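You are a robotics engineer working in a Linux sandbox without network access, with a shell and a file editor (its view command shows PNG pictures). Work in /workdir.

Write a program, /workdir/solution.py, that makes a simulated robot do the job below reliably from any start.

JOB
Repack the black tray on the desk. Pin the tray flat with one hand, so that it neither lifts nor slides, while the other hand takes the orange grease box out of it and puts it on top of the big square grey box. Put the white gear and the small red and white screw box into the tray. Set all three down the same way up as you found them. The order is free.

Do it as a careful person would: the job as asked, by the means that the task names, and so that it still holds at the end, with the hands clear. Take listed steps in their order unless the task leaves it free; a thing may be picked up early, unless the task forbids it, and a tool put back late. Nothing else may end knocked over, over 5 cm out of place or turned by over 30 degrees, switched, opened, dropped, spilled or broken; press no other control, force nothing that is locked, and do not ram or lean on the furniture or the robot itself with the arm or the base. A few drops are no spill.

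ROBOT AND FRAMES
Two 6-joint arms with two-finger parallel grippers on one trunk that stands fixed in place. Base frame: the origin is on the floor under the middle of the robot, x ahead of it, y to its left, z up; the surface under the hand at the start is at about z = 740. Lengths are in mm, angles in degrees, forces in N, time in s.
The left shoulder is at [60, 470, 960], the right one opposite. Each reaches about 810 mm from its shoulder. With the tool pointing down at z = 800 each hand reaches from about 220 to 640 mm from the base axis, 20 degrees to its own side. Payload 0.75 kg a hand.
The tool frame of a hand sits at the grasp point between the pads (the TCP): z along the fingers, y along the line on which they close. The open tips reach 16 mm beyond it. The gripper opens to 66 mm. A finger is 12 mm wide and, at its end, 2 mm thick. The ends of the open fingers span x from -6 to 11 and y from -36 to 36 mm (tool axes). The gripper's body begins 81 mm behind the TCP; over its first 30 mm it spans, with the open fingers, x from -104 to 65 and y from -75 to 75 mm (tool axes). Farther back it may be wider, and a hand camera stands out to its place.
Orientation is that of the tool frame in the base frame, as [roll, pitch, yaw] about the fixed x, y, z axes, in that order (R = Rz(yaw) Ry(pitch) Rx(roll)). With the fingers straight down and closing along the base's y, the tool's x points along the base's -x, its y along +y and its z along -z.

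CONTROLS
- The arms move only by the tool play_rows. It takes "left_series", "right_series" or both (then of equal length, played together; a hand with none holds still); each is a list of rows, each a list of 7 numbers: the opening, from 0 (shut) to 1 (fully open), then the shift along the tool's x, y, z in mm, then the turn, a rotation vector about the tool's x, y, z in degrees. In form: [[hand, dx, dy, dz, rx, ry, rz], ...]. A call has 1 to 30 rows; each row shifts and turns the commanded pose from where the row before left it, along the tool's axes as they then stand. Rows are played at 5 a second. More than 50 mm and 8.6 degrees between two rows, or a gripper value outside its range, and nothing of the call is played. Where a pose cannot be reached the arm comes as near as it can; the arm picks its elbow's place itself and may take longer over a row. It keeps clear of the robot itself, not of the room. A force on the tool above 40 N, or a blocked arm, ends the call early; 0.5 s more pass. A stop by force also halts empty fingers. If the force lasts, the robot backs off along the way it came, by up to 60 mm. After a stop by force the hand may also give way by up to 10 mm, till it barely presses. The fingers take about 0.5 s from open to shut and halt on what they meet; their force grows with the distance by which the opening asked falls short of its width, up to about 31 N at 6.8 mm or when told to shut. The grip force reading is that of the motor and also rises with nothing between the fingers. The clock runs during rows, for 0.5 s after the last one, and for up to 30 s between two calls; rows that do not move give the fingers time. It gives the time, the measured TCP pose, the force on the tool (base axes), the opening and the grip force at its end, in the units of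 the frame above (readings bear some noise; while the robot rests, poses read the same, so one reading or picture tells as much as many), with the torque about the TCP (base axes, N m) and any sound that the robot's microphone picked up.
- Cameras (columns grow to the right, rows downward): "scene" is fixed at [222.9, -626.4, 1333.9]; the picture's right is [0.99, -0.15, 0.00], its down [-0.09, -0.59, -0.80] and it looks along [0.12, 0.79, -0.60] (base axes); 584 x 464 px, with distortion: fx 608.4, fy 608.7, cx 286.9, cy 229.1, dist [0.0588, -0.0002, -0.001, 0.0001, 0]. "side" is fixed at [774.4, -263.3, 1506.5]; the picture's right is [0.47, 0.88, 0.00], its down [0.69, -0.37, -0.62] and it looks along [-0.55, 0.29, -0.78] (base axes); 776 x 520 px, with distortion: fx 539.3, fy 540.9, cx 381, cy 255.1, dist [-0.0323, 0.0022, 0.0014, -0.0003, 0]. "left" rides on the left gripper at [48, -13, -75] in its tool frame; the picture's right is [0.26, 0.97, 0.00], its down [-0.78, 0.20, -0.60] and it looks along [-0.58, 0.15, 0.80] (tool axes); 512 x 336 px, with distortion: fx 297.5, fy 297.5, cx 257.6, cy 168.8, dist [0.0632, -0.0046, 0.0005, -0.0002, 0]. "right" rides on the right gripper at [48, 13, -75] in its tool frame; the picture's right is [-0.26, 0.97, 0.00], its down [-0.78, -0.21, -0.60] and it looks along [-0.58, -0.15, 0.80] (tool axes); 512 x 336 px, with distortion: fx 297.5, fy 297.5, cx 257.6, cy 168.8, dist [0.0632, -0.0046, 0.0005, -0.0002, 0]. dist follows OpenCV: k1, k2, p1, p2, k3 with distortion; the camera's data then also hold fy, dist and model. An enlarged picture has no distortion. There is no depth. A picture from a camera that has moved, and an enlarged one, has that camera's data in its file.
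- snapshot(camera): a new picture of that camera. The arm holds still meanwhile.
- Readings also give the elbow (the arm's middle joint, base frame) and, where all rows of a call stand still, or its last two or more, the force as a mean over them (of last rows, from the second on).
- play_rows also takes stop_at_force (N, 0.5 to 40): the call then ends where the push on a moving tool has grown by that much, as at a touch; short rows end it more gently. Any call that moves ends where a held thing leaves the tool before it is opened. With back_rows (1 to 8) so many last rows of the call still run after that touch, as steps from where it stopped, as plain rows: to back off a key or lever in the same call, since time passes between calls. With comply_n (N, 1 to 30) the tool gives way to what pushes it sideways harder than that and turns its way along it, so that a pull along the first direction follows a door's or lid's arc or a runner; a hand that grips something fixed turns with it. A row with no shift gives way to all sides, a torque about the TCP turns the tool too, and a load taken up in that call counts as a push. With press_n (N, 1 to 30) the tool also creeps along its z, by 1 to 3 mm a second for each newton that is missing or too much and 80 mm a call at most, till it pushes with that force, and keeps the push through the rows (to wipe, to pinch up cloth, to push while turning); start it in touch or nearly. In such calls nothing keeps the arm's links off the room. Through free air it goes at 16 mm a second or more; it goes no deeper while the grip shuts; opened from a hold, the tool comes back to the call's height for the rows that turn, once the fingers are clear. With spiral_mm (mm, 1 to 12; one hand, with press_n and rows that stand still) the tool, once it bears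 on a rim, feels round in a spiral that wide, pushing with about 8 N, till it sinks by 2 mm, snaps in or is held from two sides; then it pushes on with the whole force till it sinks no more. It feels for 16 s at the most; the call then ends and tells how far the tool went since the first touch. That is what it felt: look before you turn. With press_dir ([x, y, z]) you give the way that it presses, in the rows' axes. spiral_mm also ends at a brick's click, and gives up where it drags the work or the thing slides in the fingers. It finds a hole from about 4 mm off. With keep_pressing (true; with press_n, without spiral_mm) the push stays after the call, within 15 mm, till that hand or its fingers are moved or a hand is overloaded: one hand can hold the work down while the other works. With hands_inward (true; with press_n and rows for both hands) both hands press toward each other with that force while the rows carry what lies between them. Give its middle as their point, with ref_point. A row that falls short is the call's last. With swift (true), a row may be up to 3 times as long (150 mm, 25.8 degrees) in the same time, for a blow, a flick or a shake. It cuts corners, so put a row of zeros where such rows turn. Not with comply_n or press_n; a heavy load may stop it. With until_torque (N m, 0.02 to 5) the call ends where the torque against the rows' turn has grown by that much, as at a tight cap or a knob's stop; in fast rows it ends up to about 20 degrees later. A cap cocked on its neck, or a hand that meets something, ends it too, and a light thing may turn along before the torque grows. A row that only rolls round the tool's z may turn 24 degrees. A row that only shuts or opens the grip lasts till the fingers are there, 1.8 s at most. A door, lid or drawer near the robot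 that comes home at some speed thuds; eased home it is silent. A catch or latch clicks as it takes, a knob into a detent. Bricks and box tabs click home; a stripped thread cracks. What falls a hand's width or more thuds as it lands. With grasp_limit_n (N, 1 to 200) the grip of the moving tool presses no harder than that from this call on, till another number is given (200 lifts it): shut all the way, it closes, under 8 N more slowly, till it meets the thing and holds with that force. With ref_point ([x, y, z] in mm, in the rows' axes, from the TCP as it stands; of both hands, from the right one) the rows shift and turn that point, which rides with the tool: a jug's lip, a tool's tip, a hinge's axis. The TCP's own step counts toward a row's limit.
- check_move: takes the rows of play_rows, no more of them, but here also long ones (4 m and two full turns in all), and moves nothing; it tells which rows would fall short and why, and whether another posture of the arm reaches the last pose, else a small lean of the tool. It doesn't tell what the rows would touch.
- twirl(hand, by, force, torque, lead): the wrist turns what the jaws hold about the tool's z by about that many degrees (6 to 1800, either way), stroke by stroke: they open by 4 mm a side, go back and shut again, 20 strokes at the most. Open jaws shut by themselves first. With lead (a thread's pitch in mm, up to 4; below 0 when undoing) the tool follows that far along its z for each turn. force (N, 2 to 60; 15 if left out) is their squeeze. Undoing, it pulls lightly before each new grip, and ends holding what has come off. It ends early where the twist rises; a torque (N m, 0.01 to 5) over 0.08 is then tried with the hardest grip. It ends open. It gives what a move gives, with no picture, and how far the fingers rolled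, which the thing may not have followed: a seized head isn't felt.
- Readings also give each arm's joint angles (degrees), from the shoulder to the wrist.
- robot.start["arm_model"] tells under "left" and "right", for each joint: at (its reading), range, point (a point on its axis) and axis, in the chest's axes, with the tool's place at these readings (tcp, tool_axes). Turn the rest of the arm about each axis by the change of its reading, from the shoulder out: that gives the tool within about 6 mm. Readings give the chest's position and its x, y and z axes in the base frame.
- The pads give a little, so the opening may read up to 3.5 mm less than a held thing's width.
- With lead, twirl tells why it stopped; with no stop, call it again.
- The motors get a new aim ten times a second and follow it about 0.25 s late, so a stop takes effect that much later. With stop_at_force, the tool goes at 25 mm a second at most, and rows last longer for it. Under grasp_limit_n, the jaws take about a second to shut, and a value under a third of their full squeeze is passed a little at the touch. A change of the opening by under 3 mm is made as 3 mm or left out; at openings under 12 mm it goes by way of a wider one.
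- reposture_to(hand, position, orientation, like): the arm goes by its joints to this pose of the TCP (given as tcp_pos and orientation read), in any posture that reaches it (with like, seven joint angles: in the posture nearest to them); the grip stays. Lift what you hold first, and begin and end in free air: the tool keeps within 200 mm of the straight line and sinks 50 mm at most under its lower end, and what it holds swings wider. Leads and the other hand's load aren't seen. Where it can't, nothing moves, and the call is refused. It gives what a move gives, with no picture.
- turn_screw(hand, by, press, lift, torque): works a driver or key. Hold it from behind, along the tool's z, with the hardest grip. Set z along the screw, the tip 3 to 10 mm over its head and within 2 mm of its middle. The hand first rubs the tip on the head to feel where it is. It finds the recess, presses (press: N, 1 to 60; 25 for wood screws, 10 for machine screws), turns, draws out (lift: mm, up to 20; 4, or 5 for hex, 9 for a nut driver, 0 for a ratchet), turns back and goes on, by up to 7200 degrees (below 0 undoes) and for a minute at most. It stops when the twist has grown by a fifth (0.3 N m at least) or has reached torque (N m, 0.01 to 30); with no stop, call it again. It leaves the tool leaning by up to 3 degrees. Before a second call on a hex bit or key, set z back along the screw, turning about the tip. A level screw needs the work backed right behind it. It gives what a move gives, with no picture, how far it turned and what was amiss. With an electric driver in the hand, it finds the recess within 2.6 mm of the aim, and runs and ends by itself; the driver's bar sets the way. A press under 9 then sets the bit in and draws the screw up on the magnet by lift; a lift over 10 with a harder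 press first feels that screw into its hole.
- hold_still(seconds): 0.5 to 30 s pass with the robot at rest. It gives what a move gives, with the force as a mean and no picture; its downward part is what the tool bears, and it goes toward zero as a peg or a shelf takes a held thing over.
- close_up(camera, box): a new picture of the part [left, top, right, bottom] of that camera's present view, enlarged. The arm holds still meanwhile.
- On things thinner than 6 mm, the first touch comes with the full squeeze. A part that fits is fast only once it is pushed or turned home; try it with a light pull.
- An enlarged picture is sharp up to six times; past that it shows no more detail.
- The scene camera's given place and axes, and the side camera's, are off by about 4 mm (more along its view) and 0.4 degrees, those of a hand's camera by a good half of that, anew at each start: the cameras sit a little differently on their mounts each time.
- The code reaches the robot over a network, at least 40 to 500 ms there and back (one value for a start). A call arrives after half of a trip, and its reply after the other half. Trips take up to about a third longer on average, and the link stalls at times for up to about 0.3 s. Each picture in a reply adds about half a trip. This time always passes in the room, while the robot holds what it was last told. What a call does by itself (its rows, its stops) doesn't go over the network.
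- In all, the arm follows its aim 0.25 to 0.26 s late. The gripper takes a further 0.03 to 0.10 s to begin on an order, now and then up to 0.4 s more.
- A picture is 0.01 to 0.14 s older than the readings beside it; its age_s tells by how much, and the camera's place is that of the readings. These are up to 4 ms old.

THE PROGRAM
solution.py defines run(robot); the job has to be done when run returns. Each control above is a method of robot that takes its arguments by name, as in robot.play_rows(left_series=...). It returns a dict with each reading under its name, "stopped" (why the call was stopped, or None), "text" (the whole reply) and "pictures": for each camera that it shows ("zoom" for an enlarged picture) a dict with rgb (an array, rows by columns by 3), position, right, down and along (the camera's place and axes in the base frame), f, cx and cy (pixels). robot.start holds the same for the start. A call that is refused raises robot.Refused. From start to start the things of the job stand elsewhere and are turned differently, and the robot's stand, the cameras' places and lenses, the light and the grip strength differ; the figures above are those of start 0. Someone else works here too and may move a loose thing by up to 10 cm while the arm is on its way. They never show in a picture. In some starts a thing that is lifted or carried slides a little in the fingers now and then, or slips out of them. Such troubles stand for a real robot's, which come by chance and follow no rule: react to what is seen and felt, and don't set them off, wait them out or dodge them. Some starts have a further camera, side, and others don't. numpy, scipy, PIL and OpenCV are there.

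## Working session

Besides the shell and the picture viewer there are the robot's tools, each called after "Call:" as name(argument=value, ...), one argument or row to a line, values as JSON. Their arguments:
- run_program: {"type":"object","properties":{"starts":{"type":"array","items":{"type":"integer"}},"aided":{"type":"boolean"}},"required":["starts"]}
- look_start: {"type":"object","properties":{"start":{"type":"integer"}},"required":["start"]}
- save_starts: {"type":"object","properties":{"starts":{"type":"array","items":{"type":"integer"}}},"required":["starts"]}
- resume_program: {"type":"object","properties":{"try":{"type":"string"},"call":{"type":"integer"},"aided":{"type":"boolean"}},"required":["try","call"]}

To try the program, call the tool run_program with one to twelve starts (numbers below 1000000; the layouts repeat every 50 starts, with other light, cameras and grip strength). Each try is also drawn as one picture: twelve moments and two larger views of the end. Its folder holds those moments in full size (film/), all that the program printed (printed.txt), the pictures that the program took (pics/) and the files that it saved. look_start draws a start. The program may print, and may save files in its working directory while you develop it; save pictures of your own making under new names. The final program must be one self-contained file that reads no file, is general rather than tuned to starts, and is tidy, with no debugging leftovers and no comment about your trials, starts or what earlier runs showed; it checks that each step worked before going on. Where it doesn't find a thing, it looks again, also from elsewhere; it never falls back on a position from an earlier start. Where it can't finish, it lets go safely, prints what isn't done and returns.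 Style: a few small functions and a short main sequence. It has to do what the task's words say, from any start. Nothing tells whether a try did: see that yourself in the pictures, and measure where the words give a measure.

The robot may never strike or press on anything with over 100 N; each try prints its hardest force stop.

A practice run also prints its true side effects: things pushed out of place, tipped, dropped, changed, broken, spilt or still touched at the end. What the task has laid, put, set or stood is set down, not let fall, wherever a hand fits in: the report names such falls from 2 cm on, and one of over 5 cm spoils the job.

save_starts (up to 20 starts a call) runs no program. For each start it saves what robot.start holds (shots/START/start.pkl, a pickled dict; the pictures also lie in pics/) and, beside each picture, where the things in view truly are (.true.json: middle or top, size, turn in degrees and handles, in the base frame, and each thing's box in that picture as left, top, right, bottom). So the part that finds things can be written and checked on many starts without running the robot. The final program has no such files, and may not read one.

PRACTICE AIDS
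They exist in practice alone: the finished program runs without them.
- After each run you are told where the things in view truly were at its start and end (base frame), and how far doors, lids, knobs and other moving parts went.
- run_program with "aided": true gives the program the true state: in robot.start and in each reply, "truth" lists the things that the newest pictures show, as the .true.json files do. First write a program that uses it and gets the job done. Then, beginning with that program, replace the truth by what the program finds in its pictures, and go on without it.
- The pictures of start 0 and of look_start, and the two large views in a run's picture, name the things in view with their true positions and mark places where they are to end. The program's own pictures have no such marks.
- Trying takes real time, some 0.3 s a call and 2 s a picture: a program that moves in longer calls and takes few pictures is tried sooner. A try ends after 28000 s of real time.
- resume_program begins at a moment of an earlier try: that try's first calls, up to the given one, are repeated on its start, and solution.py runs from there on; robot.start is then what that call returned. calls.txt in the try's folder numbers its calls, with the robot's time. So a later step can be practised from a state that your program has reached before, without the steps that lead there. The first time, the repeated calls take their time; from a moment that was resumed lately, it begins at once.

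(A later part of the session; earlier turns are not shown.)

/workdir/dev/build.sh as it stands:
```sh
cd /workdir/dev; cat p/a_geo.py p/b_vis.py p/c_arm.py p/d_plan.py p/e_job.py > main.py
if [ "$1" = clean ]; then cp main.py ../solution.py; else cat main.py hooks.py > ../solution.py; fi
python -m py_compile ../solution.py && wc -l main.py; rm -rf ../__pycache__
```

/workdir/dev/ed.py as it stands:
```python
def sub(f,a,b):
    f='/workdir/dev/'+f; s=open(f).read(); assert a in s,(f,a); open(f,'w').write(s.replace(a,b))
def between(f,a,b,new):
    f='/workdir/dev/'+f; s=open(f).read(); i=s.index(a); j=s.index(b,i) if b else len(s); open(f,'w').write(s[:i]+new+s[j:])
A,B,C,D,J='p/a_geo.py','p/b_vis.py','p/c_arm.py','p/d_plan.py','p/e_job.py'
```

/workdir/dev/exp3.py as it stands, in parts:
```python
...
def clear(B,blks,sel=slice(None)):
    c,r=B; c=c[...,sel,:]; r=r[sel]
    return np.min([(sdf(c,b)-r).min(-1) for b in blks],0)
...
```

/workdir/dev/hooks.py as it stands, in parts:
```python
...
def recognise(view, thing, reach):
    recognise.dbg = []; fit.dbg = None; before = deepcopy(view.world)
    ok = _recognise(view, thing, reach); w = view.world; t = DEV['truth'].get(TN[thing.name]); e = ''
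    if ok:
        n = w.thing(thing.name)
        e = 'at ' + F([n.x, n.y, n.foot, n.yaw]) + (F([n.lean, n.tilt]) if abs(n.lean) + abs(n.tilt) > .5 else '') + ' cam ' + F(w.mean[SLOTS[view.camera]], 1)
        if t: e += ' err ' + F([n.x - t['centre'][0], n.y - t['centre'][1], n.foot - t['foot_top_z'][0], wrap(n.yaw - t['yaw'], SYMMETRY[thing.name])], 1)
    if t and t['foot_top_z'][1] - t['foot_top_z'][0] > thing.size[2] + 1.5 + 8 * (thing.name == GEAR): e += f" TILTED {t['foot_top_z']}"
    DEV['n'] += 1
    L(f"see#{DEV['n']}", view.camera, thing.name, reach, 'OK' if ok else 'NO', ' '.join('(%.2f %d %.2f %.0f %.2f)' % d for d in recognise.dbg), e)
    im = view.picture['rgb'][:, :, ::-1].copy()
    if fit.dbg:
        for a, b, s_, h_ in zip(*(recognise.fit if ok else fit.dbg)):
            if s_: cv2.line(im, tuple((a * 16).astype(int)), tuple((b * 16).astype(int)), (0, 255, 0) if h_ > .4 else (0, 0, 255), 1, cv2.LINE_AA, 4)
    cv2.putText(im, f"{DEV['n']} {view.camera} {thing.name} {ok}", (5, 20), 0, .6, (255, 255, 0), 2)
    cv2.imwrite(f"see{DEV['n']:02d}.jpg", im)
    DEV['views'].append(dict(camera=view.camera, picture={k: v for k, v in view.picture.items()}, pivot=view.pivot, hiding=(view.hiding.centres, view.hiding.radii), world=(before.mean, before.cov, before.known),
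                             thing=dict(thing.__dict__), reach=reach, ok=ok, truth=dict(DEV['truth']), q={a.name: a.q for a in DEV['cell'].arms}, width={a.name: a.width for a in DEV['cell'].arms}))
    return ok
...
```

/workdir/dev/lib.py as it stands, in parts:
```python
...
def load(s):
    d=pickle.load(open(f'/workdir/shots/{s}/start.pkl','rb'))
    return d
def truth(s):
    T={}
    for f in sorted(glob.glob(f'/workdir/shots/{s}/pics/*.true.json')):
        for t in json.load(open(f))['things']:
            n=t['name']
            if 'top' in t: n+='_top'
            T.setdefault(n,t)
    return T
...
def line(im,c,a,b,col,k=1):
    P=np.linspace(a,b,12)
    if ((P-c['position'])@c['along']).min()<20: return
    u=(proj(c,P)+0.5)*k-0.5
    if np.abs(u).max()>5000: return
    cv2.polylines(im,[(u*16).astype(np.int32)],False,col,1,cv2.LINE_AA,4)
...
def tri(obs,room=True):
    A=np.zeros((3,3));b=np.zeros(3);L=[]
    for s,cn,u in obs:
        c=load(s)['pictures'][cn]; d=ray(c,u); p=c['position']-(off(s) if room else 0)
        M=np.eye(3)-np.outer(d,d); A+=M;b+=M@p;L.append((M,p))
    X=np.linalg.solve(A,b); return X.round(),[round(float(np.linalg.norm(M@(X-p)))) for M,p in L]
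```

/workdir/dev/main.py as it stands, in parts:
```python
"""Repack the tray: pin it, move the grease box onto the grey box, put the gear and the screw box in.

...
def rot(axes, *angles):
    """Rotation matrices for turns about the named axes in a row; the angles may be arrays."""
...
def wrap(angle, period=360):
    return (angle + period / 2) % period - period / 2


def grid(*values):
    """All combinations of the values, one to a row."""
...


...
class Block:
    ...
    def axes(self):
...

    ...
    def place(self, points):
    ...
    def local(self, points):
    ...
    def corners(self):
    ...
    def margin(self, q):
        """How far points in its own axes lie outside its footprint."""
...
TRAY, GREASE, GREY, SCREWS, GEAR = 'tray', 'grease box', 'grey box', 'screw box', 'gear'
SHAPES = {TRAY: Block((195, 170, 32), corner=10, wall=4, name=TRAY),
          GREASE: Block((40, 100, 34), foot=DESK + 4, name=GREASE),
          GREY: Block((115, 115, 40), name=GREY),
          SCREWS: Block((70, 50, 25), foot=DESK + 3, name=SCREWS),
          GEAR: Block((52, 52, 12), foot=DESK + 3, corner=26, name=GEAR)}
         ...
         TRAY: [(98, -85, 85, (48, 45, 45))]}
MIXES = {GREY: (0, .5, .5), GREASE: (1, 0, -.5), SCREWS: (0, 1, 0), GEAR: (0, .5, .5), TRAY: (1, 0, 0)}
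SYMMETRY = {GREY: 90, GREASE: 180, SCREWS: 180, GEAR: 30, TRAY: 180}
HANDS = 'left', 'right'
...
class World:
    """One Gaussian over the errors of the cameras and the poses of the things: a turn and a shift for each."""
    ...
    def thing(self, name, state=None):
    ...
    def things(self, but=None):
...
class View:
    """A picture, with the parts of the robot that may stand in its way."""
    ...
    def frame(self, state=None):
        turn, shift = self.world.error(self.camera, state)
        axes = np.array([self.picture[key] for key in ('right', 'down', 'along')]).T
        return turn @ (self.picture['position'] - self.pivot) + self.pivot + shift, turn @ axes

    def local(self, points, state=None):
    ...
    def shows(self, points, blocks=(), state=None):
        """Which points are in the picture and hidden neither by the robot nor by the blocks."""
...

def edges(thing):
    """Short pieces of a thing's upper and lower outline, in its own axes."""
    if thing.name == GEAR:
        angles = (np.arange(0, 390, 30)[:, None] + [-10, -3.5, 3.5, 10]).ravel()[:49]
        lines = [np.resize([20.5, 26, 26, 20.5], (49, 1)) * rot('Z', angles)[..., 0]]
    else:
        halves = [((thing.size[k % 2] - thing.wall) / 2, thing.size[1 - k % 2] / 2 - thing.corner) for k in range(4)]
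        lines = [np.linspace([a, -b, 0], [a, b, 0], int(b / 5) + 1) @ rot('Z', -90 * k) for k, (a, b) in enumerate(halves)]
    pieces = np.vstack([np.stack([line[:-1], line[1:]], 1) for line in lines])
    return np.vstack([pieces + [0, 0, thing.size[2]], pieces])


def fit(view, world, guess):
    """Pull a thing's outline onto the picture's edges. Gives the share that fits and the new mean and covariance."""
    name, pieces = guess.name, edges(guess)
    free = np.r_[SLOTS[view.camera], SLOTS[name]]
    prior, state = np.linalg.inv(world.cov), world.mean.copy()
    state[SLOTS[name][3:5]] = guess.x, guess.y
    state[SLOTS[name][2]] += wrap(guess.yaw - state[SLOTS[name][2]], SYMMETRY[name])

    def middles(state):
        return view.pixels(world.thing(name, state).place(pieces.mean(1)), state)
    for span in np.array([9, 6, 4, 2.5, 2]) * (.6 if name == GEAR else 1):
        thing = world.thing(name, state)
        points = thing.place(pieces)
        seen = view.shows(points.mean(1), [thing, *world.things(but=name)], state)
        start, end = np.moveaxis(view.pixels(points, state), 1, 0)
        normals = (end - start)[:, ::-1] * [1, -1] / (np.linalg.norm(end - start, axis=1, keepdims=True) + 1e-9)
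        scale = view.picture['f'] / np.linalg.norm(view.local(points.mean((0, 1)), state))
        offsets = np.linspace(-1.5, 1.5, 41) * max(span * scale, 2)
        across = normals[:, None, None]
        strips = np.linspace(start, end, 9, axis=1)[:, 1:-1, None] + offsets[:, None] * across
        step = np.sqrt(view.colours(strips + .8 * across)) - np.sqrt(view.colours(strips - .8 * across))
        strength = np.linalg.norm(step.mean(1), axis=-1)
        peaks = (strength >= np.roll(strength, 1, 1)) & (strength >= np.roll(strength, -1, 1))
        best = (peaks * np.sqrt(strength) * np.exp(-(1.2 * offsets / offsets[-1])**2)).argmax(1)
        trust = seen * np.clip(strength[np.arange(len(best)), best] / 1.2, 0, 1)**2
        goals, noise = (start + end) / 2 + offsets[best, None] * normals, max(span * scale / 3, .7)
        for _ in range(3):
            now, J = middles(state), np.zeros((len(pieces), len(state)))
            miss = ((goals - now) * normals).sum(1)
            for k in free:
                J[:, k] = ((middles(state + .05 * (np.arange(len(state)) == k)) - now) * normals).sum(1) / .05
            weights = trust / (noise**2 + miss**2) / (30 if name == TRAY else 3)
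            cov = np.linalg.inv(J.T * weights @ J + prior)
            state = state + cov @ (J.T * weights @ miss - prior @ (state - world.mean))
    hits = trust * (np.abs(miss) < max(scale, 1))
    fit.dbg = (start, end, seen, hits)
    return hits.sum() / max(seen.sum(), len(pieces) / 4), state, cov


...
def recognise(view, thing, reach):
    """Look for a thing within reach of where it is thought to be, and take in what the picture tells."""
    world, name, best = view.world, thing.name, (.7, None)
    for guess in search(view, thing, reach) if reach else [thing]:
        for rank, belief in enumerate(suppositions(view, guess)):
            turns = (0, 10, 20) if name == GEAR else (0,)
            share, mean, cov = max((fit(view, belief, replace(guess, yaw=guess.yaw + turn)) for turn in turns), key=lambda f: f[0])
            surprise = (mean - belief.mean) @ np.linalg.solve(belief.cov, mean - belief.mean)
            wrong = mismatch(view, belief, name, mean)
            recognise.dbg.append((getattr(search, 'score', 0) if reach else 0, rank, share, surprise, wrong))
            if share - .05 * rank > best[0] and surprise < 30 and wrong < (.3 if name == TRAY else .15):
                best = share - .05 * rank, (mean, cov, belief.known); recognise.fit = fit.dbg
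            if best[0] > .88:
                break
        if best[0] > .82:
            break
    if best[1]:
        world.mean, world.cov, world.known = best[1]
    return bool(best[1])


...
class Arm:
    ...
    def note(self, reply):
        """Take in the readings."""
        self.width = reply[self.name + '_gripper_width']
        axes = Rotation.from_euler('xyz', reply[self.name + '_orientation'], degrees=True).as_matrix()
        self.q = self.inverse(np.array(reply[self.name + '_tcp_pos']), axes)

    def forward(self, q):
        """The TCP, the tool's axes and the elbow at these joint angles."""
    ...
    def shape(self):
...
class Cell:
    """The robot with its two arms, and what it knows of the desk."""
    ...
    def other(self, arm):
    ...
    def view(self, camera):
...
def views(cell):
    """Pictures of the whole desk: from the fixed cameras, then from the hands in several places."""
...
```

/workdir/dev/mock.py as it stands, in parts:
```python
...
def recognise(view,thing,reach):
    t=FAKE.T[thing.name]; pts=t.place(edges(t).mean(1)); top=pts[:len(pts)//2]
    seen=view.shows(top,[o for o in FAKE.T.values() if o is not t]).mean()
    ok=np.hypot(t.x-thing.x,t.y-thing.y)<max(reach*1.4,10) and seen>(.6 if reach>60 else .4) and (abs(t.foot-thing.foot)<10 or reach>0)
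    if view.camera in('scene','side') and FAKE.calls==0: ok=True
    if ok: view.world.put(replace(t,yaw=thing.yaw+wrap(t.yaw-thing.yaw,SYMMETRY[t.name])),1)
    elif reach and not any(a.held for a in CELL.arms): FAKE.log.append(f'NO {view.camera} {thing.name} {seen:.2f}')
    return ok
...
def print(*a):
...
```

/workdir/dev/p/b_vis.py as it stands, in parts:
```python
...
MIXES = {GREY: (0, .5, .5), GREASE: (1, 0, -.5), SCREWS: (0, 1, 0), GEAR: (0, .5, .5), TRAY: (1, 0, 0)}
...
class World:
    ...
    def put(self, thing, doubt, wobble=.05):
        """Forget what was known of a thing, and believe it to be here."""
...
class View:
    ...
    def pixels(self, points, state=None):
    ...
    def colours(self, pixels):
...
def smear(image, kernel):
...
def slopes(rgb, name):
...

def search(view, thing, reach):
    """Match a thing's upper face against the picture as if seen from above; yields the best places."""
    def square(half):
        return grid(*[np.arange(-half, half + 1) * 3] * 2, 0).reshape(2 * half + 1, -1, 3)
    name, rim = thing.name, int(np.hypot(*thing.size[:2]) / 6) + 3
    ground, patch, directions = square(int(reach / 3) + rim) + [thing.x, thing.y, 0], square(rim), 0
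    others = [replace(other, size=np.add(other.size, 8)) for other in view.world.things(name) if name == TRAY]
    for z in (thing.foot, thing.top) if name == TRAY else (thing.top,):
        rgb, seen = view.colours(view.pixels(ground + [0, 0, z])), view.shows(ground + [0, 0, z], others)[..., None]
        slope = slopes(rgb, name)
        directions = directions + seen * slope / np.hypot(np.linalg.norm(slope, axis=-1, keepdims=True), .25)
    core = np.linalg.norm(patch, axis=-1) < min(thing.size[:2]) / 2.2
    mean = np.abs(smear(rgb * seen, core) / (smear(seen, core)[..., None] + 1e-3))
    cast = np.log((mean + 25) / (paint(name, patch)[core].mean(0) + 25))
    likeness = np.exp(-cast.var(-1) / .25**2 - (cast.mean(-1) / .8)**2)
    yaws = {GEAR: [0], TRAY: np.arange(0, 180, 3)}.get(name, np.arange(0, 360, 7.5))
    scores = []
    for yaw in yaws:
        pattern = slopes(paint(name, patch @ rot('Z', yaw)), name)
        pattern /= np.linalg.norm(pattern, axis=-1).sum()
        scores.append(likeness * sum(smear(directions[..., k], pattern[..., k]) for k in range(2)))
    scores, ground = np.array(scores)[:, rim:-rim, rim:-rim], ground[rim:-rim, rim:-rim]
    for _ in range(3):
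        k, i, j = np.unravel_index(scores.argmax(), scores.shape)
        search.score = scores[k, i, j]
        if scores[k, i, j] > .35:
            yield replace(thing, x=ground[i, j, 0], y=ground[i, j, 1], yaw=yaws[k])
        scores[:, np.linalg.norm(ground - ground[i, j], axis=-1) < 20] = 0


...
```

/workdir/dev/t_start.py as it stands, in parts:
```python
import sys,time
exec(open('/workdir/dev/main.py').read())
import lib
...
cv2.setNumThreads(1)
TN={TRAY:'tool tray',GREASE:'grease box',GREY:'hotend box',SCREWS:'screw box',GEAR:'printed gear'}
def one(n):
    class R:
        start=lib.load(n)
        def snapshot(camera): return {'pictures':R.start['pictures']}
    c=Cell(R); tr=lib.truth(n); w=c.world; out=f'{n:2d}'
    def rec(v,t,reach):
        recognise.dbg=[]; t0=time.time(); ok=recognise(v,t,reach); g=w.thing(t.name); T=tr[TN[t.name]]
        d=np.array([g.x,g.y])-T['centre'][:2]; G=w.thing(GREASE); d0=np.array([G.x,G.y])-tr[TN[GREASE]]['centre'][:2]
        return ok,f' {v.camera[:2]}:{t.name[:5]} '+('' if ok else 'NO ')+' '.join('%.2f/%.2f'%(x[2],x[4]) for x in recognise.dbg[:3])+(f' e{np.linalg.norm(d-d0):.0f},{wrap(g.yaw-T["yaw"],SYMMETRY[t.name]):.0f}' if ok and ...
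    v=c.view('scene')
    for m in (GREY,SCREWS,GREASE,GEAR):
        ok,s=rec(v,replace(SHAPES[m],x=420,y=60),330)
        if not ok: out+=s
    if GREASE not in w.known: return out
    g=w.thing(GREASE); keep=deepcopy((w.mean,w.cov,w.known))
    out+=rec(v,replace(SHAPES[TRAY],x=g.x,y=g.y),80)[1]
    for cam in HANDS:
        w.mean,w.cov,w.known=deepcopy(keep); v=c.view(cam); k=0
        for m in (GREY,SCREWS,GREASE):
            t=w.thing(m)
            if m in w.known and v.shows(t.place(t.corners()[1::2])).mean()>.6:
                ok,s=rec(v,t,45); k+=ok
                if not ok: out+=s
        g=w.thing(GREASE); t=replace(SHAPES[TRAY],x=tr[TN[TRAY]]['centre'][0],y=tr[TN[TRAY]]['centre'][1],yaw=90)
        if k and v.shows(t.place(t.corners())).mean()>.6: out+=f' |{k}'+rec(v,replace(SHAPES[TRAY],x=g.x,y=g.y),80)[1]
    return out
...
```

View /workdir/dev/v.png

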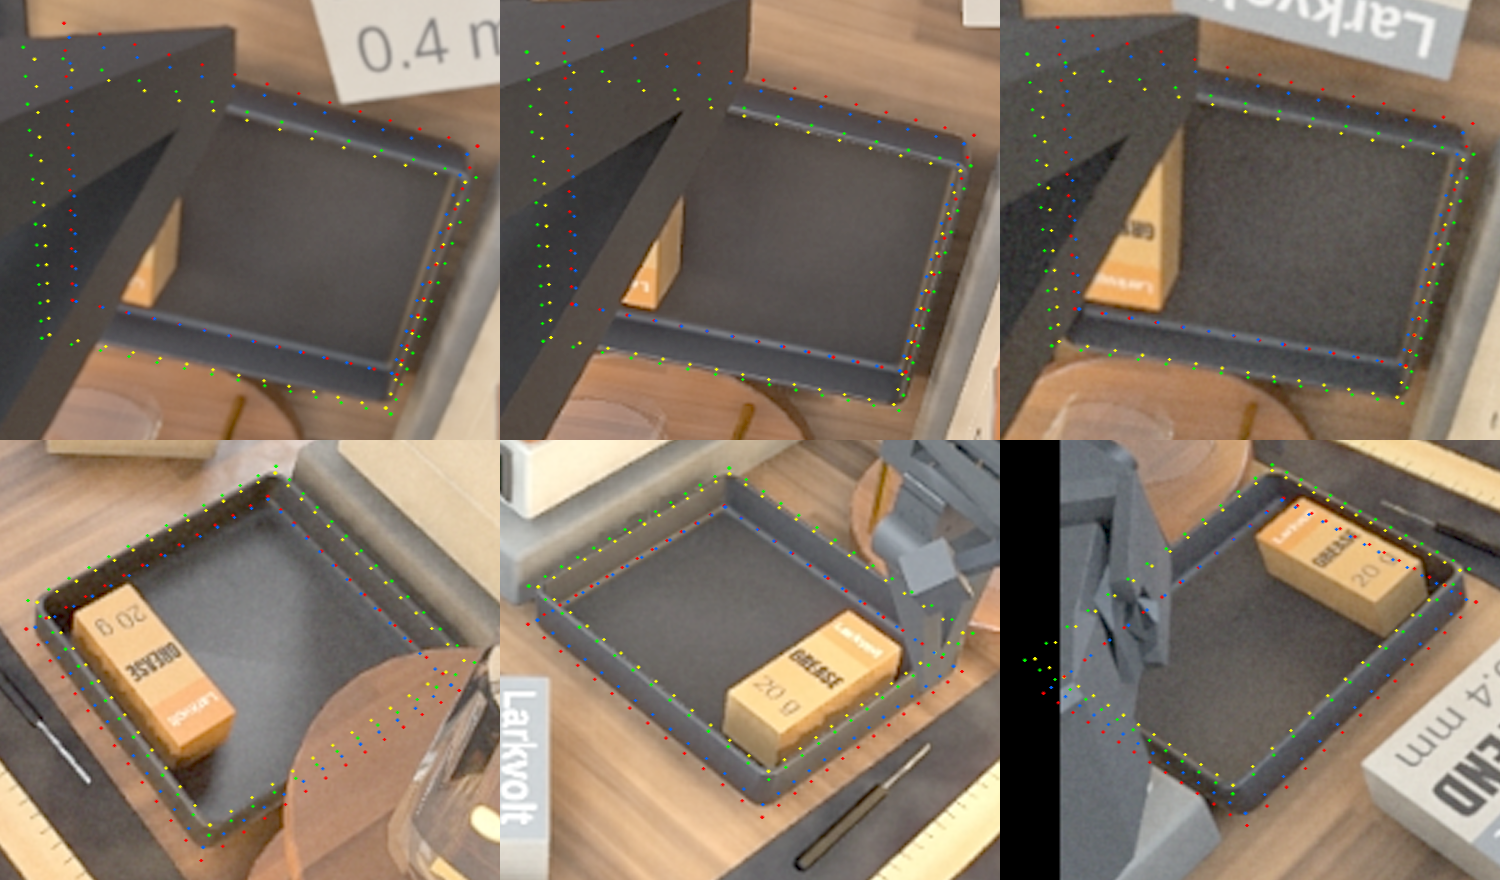

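```bash
cd /workdir/dev; python - <<'E'
from ed import *
sub(B,"TRAY: (1, 0, 0)}","TRAY: (1, 0, -.8)}")
between(B,"def edges(thing):","def fit(",'''def edges(thing, eye):
    """Short pieces of a thing's outline that can be seen from a point, clockwise in its own axes."""
    if thing.name == GEAR:
        angles = -(np.arange(0, 390, 30)[:, None] + [-10, -3.5, 3.5, 10]).ravel()[:49]
        lines = [np.resize([20.5, 26, 26, 20.5], (49, 1)) * rot('Z', angles)[..., 0]]
    else:
        halves = [((thing.size[k % 2] - thing.wall) / 2, thing.size[1 - k % 2] / 2 - thing.corner) for k in range(4)]
        lines = [np.linspace([a, b, 0], [a, -b, 0], int(b / 5) + 1) @ rot('Z', -90 * k) for k, (a, b) in enumerate(halves)]
    pieces = np.vstack([np.stack([line[:-1], line[1:]], 1) for line in lines])
    facing = np.cross(pieces[:, 1] - pieces[:, 0], thing.local(eye) - pieces[:, 0])[:, 2] > 0
    upper = pieces[~facing] if thing.wall else pieces
    return np.vstack([upper + [0, 0, thing.size[2]], pieces[facing] + [0, 0, thing.wall]])


''')
sub(B,"name, pieces = guess.name, edges(guess)","name = guess.name")
sub(B,"""SYMMETRY[name])

    def middles""","""SYMMETRY[name])
    pieces = edges(world.thing(name, state), view.frame()[0])

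    def middles""")
sub(B,"[thing, *world.things(but=name)], state)","world.things(but=name), state)")
sub(B,"        strength = np.linalg.norm(step.mean(1), axis=-1)\n","        strength = np.maximum(step.mean(1) @ [1.5, 0, -1.5], 0) if name == TRAY else np.linalg.norm(step.mean(1), axis=-1)\n")
sub(B,"max(seen.sum(), len(pieces) / 4)","max(seen.sum(), len(pieces) * (.7 if name == TRAY else .3))")
sub(B,"(30 if name == TRAY else 3)","(10 if name == TRAY else 3)")
sub(B,"thing.name, (.7, None)","thing.name, (.55 if thing.name == TRAY else .7, None)")
sub('mock.py',"pts=t.place(edges(t).mean(1)); top=pts[:len(pts)//2]","top=t.place(t.corners()[1::2])")
sub('t_start.py',"    out+=rec(v,replace(SHAPES[TRAY],x=g.x,y=g.y),80)[1]\n    for cam","    out+=rec(v,replace(SHAPES[TRAY],x=g.x,y=g.y),80)[1]\n    for cam")
E
cat > replay.py <<'E'
"""Helpers to rebuild views from runs."""
exec(open('/workdir/dev/main.py').read())
import pickle,glob,sys,time
cv2.setNumThreads(1); np.set_printoptions(suppress=True,precision=1,linewidth=200)
TN={TRAY:'tool tray',GREASE:'grease box',GREY:'hotend box',SCREWS:'screw box',GEAR:'printed gear'}
recognise.dbg=[]
def views_of(prefix): return pickle.load(open(glob.glob(f'/workdir/runs/{prefix}*')[0]+'/views.pkl','rb'))
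def rebuild(d,camera=None):
    w=World(); w.mean,w.cov,w.known=deepcopy(d['world'])
    class R: start={**{h+'_gripper_width':66 for h in HANDS},**{h+'_tcp_pos':[300,0,1000] for h in HANDS},**{h+'_orientation':[180,0,180] for h in HANDS}}
    arms=[Arm(R,w,h) for h in HANDS]
    for a in arms: a.q,a.width=d['q'][a.name],d['width'][a.name]
    cam=d.get('camera',camera); hands={a.name:a.forward(a.q)[0] for a in arms}
    return View(w,cam,d['picture'],hands.get(cam,d['picture']['position']),[a.shape() for a in arms]),arms
def true(d,m):
    t=d['truth'][TN[m]]; return replace(SHAPES[m],x=t['centre'][0],y=t['centre'][1],yaw=t['yaw'],foot=t['foot_top_z'][0])
def err(w,d,m):
    a,b=w.thing(m),true(d,m); return np.array([a.x-b.x,a.y-b.y,wrap(a.yaw-b.yaw,SYMMETRY[m])])
def dbg(): s=' '.join('%d:%.2f/%.0f/%.2f'%x[1:] for x in recognise.dbg[:4]); recognise.dbg.clear(); return s
def overlay(v,f=None):
    im=v.picture['rgb'][:,:,::-1].copy()
    for a,b,s_,h_ in zip(*(f or fit.dbg)):
        if s_: cv2.line(im,tuple((a*16).astype(int)),tuple((b*16).astype(int)),(0,255,0) if h_>.4 else (0,0,255),1,cv2.LINE_AA,4)
    return cv2.resize(im,(512,336))
def sheet(ims,c=3):
    ims=ims+[ims[0]*0]*(-len(ims)%c); cv2.imwrite('/workdir/dev/v.png',np.vstack([np.hstack(ims[i:i+c]) for i in range(0,len(ims),c)]))
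E
cat > t_dbg.py <<'E'
exec(open('replay.py').read()); ims=[]
for p,k,k0 in [('010',4,4),('011',6,4),('013_start32',4,4),('014',4,4),('014',5,4),('011',7,4)]:
    V=views_of(p); d=dict(V[k]); d['world']=V[k0]['world']; v,_=rebuild(d); w=v.world; o=''
    for m in (GREY,GREASE,SCREWS):
        t=w.thing(m)
        if v.shows(t.place(t.corners()[1::2])).mean()>.5: o+=f' {m[:5]} {recognise(v,t,45)} {dbg()}'
    g=w.thing(GREASE); ok=recognise(v,replace(SHAPES[TRAY],x=g.x,y=g.y),80)
    print(p,k,o,'TRAY',ok,dbg(),err(w,d,TRAY)-err(w,d,GREASE) if ok else ''); ims.append(overlay(v,recognise.fit if ok else None))
sheet(ims)
E
sh build.sh; export OMP_NUM_THREADS=1 OPENBLAS_NUM_THREADS=1; python t_dbg.py; python t_start.py | cut -c1-150
```

```text
968 main.py
010 4  grey  True 0:0.95/7/0.11 greas True 0:1.00/1/0.10 TRAY True 0:0.69/1/0.14 0:0.41/0/0.14 0:0.19/0/0.15 [ 0.8 -1.  -0.1]
011 6  grey  True 0:0.99/7/0.08 greas True 0:0.93/1/0.10 TRAY True 0:0.56/0/0.14 0:0.54/1/0.13 0:0.32/0/0.11 [ 1.2 -7.9 -0.4]
013_start32 4  grey  True 0:0.93/2/0.08 greas True 0:0.94/0/0.14 TRAY False 0:0.08/0/0.13 0:0.42/0/0.10 0:0.09/0/0.24 
014 4  grey  True 0:1.00/5/0.09 greas True 0:0.76/2/0.09 1:0.88/2/0.09 2:1.00/3/0.09 TRAY False 0:0.45/1/0.11 0:0.06/0/0.11 0:0.12/0/0.24 
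014 5  grey  True 0:1.00/5/0.09 greas True 0:0.71/2/0.12 1:0.83/2/0.12 2:1.00/2/0.12 TRAY False 0:0.50/1/0.12 0:0.30/0/0.12 0:0.54/1/0.11 
011 7  greas True 0:0.98/3/0.08 TRAY False 0:0.49/0/0.17 0:0.51/0/0.22 0:0.22/0/0.16 
 0 sc:tray 0.73/0.17 0.34/0.15 0.20/0.18 e2,0 |1 le:tray 0.61/0.09 0.67/0.09 0.36/0.09 e4,-1
 1 sc:tray NO 
 2 sc:tray NO 0.44/0.22 0.36/0.21 0.43/0.24 le:greas NO 
 3 sc:gear NO 0.57/0.16 0.05/1.00 0.09/1.00 sc:tray NO 0.47/0.30 0.38/0.30 0.15/0.28
 4 sc:grey  NO 0.85/0.19 0.44/0.21 0.55/0.23 sc:tray NO 0.33/0.30 0.46/0.30 0.34/0.29
 5 sc:tray 0.72/0.27 0.42/0.29 0.49/0.29 e3,0 |1 le:tray 0.40/0.12 0.61/0.08 0.33/0.08 e1,-1
 6 sc:greas NO 0.89/0.25 0.80/0.38 0.35/0.32
 7 sc:tray 0.75/0.12 0.49/0.14 0.36/0.12 e2,-1
 8 sc:grey  NO 0.98/0.15 0.48/0.25 0.40/0.34 sc:tray 0.74/0.18 0.51/0.26 0.50/0.25 e3,0
 9 sc:tray NO 0.40/0.30 0.31/0.31 0.37/0.32 |1 le:tray 0.50/0.10 0.57/0.10 0.33/0.09 e10,-0
10 sc:tray NO 0.25/0.15 0.49/0.14 0.51/0.17
11 sc:tray 0.76/0.16 0.25/0.17 0.32/0.26 e2,0 |1 le:tray NO 0.37/0.10 0.42/0.09 0.29/0.09
12 sc:tray 0.65/0.18 0.33/0.22 0.41/0.26 e2,-0 |2 le:tray NO 0.37/0.15 0.55/0.11 0.34/0.11
13 sc:tray NO 0.50/0.20 0.48/0.21 0.52/0.19
14 sc:tray 0.36/0.19 0.53/0.17 0.57/0.13 e6,-1
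15 sc:tray NO 0.13/0.12 0.52/0.17 0.35/0.18
16 sc:tray NO 0.49/0.27 0.44/0.32 0.41/0.22
17 sc:tray NO 0.50/0.28 0.37/0.30 0.41/0.31
18 sc:tray 0.70/0.11 0.36/0.10 0.48/0.12 e2,0
19 sc:tray NO 0.44/0.20 0.46/0.19
20 sc:tray NO 0.28/0.40
21 sc:tray 0.60/0.12 0.53/0.11 0.23/0.18 e3,0 le:greas NO 
22 sc:tray 0.75/0.16 0.60/0.24 0.20/0.18 e3,1
23 sc:tray NO 0.39/0.19 0.29/0.17 0.52/0.14
24 sc:tray NO 0.48/0.27 0.31/0.31 0.44/0.31
25 sc:tray NO 0.44/0.30 0.16/0.32 0.18/0.33 |1 le:tray 0.62/0.12 0.62/0.12 0.34/0.11 e5,-0
26 sc:tray 0.58/0.27 0.48/0.28 0.43/0.29 e2,-0 le:greas NO 
27 sc:tray 0.72/0.14 0.42/0.20 0.56/0.13 e1,0 |1 le:tray NO 0.45/0.20 0.31/0.23 0.24/0.24
28 sc:gear NO 0.59/0.11 0.19/1.00 0.23/1.00 sc:tray NO 0.70/0.30 0.29/0.31 0.37/0.33 |1 le:tray 0.49/0.11 0.71/0.11 0.72/0.11 e11,0
29 sc:gear NO 0.66/0.33 0.09/1.00 0.32/1.00 sc:tray 0.74/0.15 0.44/0.21 0.54/0.24 e2,-0
```

View /workdir/dev/v.png

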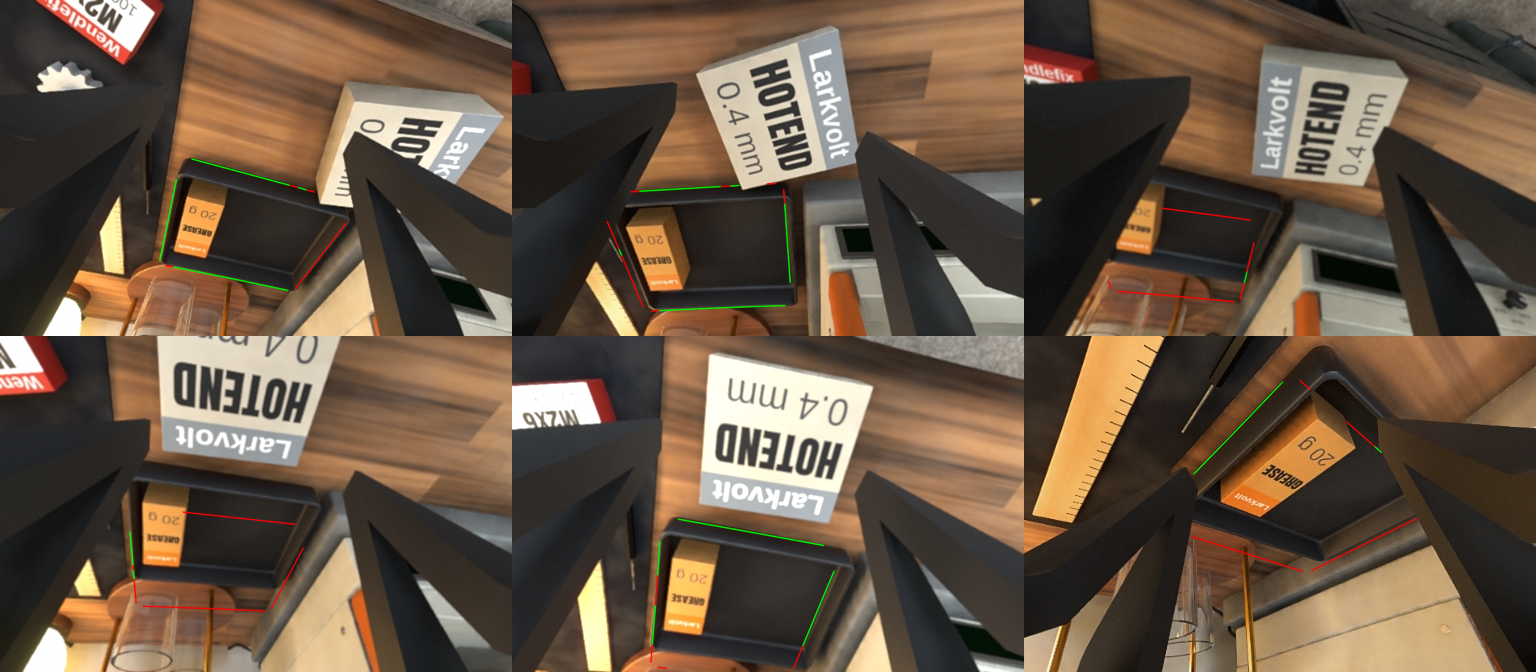

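```bash
cd /workdir/dev; python - <<'E'
from ed import *
sub(B,"TRAY: (1, 0, -.8)}","TRAY: (1, 0, -.5)}")
between(B,"def search(view","    core = ",'''def search(view, thing, reach):
    """Match a thing's upper face against the picture as if seen from above; yields the best places."""
    def square(half):
        return grid(*[np.arange(-half, half + 1) * 3] * 2, 0).reshape(2 * half + 1, -1, 3)
    name, rim = thing.name, int(np.hypot(*thing.size[:2]) / 6) + 3
    ground, patch = square(int(reach / 3) + rim) + [thing.x, thing.y, thing.top], square(rim)
    layers = [ground, ground - [0, 0, thing.top - thing.seat]]      # a tray is dark at the height of its rim and of its floor
    others = [replace(other, size=np.add(other.size, 6)) for other in view.world.things(name) if thing.wall]
    rgb = np.max([view.colours(view.pixels(layer)) for layer in layers], 0)
    seen = np.all([view.shows(layer, others) for layer in layers], 0)[..., None]
    slope = slopes(rgb, name)
    directions = seen * slope / np.hypot(np.linalg.norm(slope, axis=-1, keepdims=True), 1 if thing.wall else .25)
''')
sub(B,"        scores.append(likeness *","""        if thing.wall:
            floor = thing.margin(patch @ rot('Z', yaw)) < -3
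            likeness = 1.5 * np.exp(-12 * smear(seen[..., 0] * np.clip(rgb @ MIXES[name] / 25 - 2, 0, 1), floor / floor.sum()))
        scores.append(likeness *""")
sub(B,"""        search.score = scores[k, i, j]
""","""        search.score = scores[k, i, j]; search.all = getattr(search, 'all', []) + [(scores[k, i, j], ground[i, j, 0], ground[i, j, 1], yaws[k])]
""")
E
cat > t_dbg.py <<'E'
exec(open('replay.py').read()); ims=[]
import lib
def test(tag,v,T):
    w=v.world; g=w.thing(GREASE); search.all=[]; recognise.dbg.clear(); ok=recognise(v,replace(SHAPES[TRAY],x=g.x,y=g.y),80); s=search.all[0]; t=w.thing(TRAY); g=w.thing(GREASE)
    off=np.array([g.x-T[GREASE].x,g.y-T[GREASE].y,0])+[T[TRAY].x,T[TRAY].y,T[TRAY].yaw]
    e=lambda p: np.r_[np.array(p[:2])-off[:2],wrap(p[2]-off[2],180)].round().astype(int)
    return f'{tag} {s[0]:.2f}{e(s[1:])} {recognise.dbg[0][2] if recognise.dbg else 0:.2f} '+(f'OK{e([t.x,t.y,t.yaw])}' if ok else 'no')
for p,k,k0 in [('010',4,4),('011',6,4),('013_start32',4,4),('014',4,4),('014',5,4),('011',7,4)]:
    V=views_of(p); d=dict(V[k]); d['world']=V[k0]['world']; v,_=rebuild(d); w=v.world; o=''
    for m in (GREY,GREASE,SCREWS):
        t=w.thing(m)
        if v.shows(t.place(t.corners()[1::2])).mean()>.5: recognise(v,t,45)
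    print(test(p,v,{m:true(d,m) for m in (GREASE,TRAY)}))
def one(n):
    class R:
        start=lib.load(n)
        def snapshot(camera): return {'pictures':R.start['pictures']}
    tr=lib.truth(n); T={m:replace(SHAPES[m],x=tr[k]['centre'][0],y=tr[k]['centre'][1],yaw=tr[k]['yaw']) for m,k in TN.items()}; o=f'{n:2d}'
    for cam in ('scene','left'):
        c=Cell(R); w=c.world
        for m in (GREY,SCREWS,GREASE): w.put(T[m],2)
        v=c.view(cam); k=sum(recognise(v,T[m],30) for m in (GREY,SCREWS,GREASE)); vis=v.shows(T[TRAY].place(T[TRAY].corners())).mean()
        if k and vis>.5: o+=' | '+test(f'{cam[:2]} v{vis:.1f}',v,T)
    return o
from multiprocessing import Pool
for m in Pool(2).imap(one,range(30)): print(m)
E
sh build.sh; export OMP_NUM_THREADS=1 OPENBLAS_NUM_THREADS=1; python t_dbg.py
```

```text
972 main.py
010 0.50[-5  4  0] 0.69 OK[ 1 -1  0]
011 0.32[-1 10  0] 0.00 no
013_start32 0.41[-4 10  0] 0.65 OK[ -1 -15   0]
014 0.43[ 2  4 -3] 0.47 no
014 0.47[ 2  4 -3] 0.48 no
011 0.30[-4 -2  3] 0.00 no
 0 | sc v1.0 0.40[-1 13  0] 0.72 OK[1 2 0] | le v0.7 0.48[-1 10  0] 0.67 OK[1 3 0]
 1
 2 | le v0.8 0.26[17 10  0] 0.00 no
 3 | sc v1.0 0.40[-1  1  0] 0.51 no
 4 | sc v1.0 0.17[-1  1  0] 0.00 no
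 5 | sc v1.0 0.64[-1  1  0] 0.71 OK[-2  2  0] | le v0.7 0.48[-7  7 -3] 0.63 OK[-4 -3 -2]
 6 | sc v0.9 0.35[ -1 -44   3] 0.00 no
 7 | sc v0.9 0.55[-1  1  0] 0.75 OK[1 1 0]
 8 | sc v1.0 0.40[ 2 13  0] 0.72 OK[1 2 0]
 9 | sc v1.0 0.14[-1  1  0] 0.00 no | le v0.7 0.42[ -1 -11   0] 0.55 no
10 | sc v0.9 0.31[ -1 -44   3] 0.00 no
11 | sc v0.9 0.35[ 2 -2  0] 0.75 OK[1 2 0] | le v0.8 0.43[-7 10 -3] 0.40 OK[  0 -13  -1]
12 | sc v0.8 0.44[-1 -2  0] 0.64 OK[1 2 0] | le v0.8 0.57[-1 10  0] 0.72 OK[ 1 -1  0]
13 | sc v1.0 0.25[ 2 -1  1] 0.00 no | le v0.6 0.33[2 2 1] 0.00 no
14 | sc v0.6 0.36[ -1 -44   3] 0.54 no
15 | sc v1.0 0.36[ -1 -44   3] 0.49 no
16 | sc v0.8 0.21[2 1 0] 0.00 no
17 | sc v1.0 0.30[-1  1  0] 0.00 no | le v0.7 0.52[-1 13  0] 0.65 OK[ 3 -3  1]
18 | sc v0.9 0.39[-1  1  0] 0.72 OK[1 1 0]
19 | sc v0.8 0.20[ -1 -35   3] 0.00 no | le v0.8 0.55[-1 13  0] 0.60 OK[  1 -10   0]
20 | sc v1.0 0.01[ -4 -68   3] 0.00 no
21 | sc v1.0 0.41[-1  4  0] 0.59 OK[1 3 0]
22 | sc v1.0 0.41[ 2 16  0] 0.75 OK[1 2 0] | le v0.6 0.33[ -1 -23  -9] 0.00 no
23 | sc v0.8 0.30[  2 -44   3] 0.00 no
24 | sc v1.0 0.15[-1  4  0] 0.00 no
25 | sc v1.0 0.18[-1  1  0] 0.00 no | le v0.8 0.48[-1 13  0] 0.63 OK[1 4 1]
26 | sc v1.0 0.51[-1  1  3] 0.57 OK[-2  1  0]
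27 | sc v0.9 0.25[-13   9  89] 0.00 no | le v0.7 0.16[-1  6 -1] 0.00 no
28 | sc v1.0 0.67[-1 -2  0] 0.70 OK[-2  1  0] | le v0.8 0.41[ 2 13  0] 0.71 OK[5 7 2]
29 | sc v0.9 0.34[-1 16  0] 0.00 no
```

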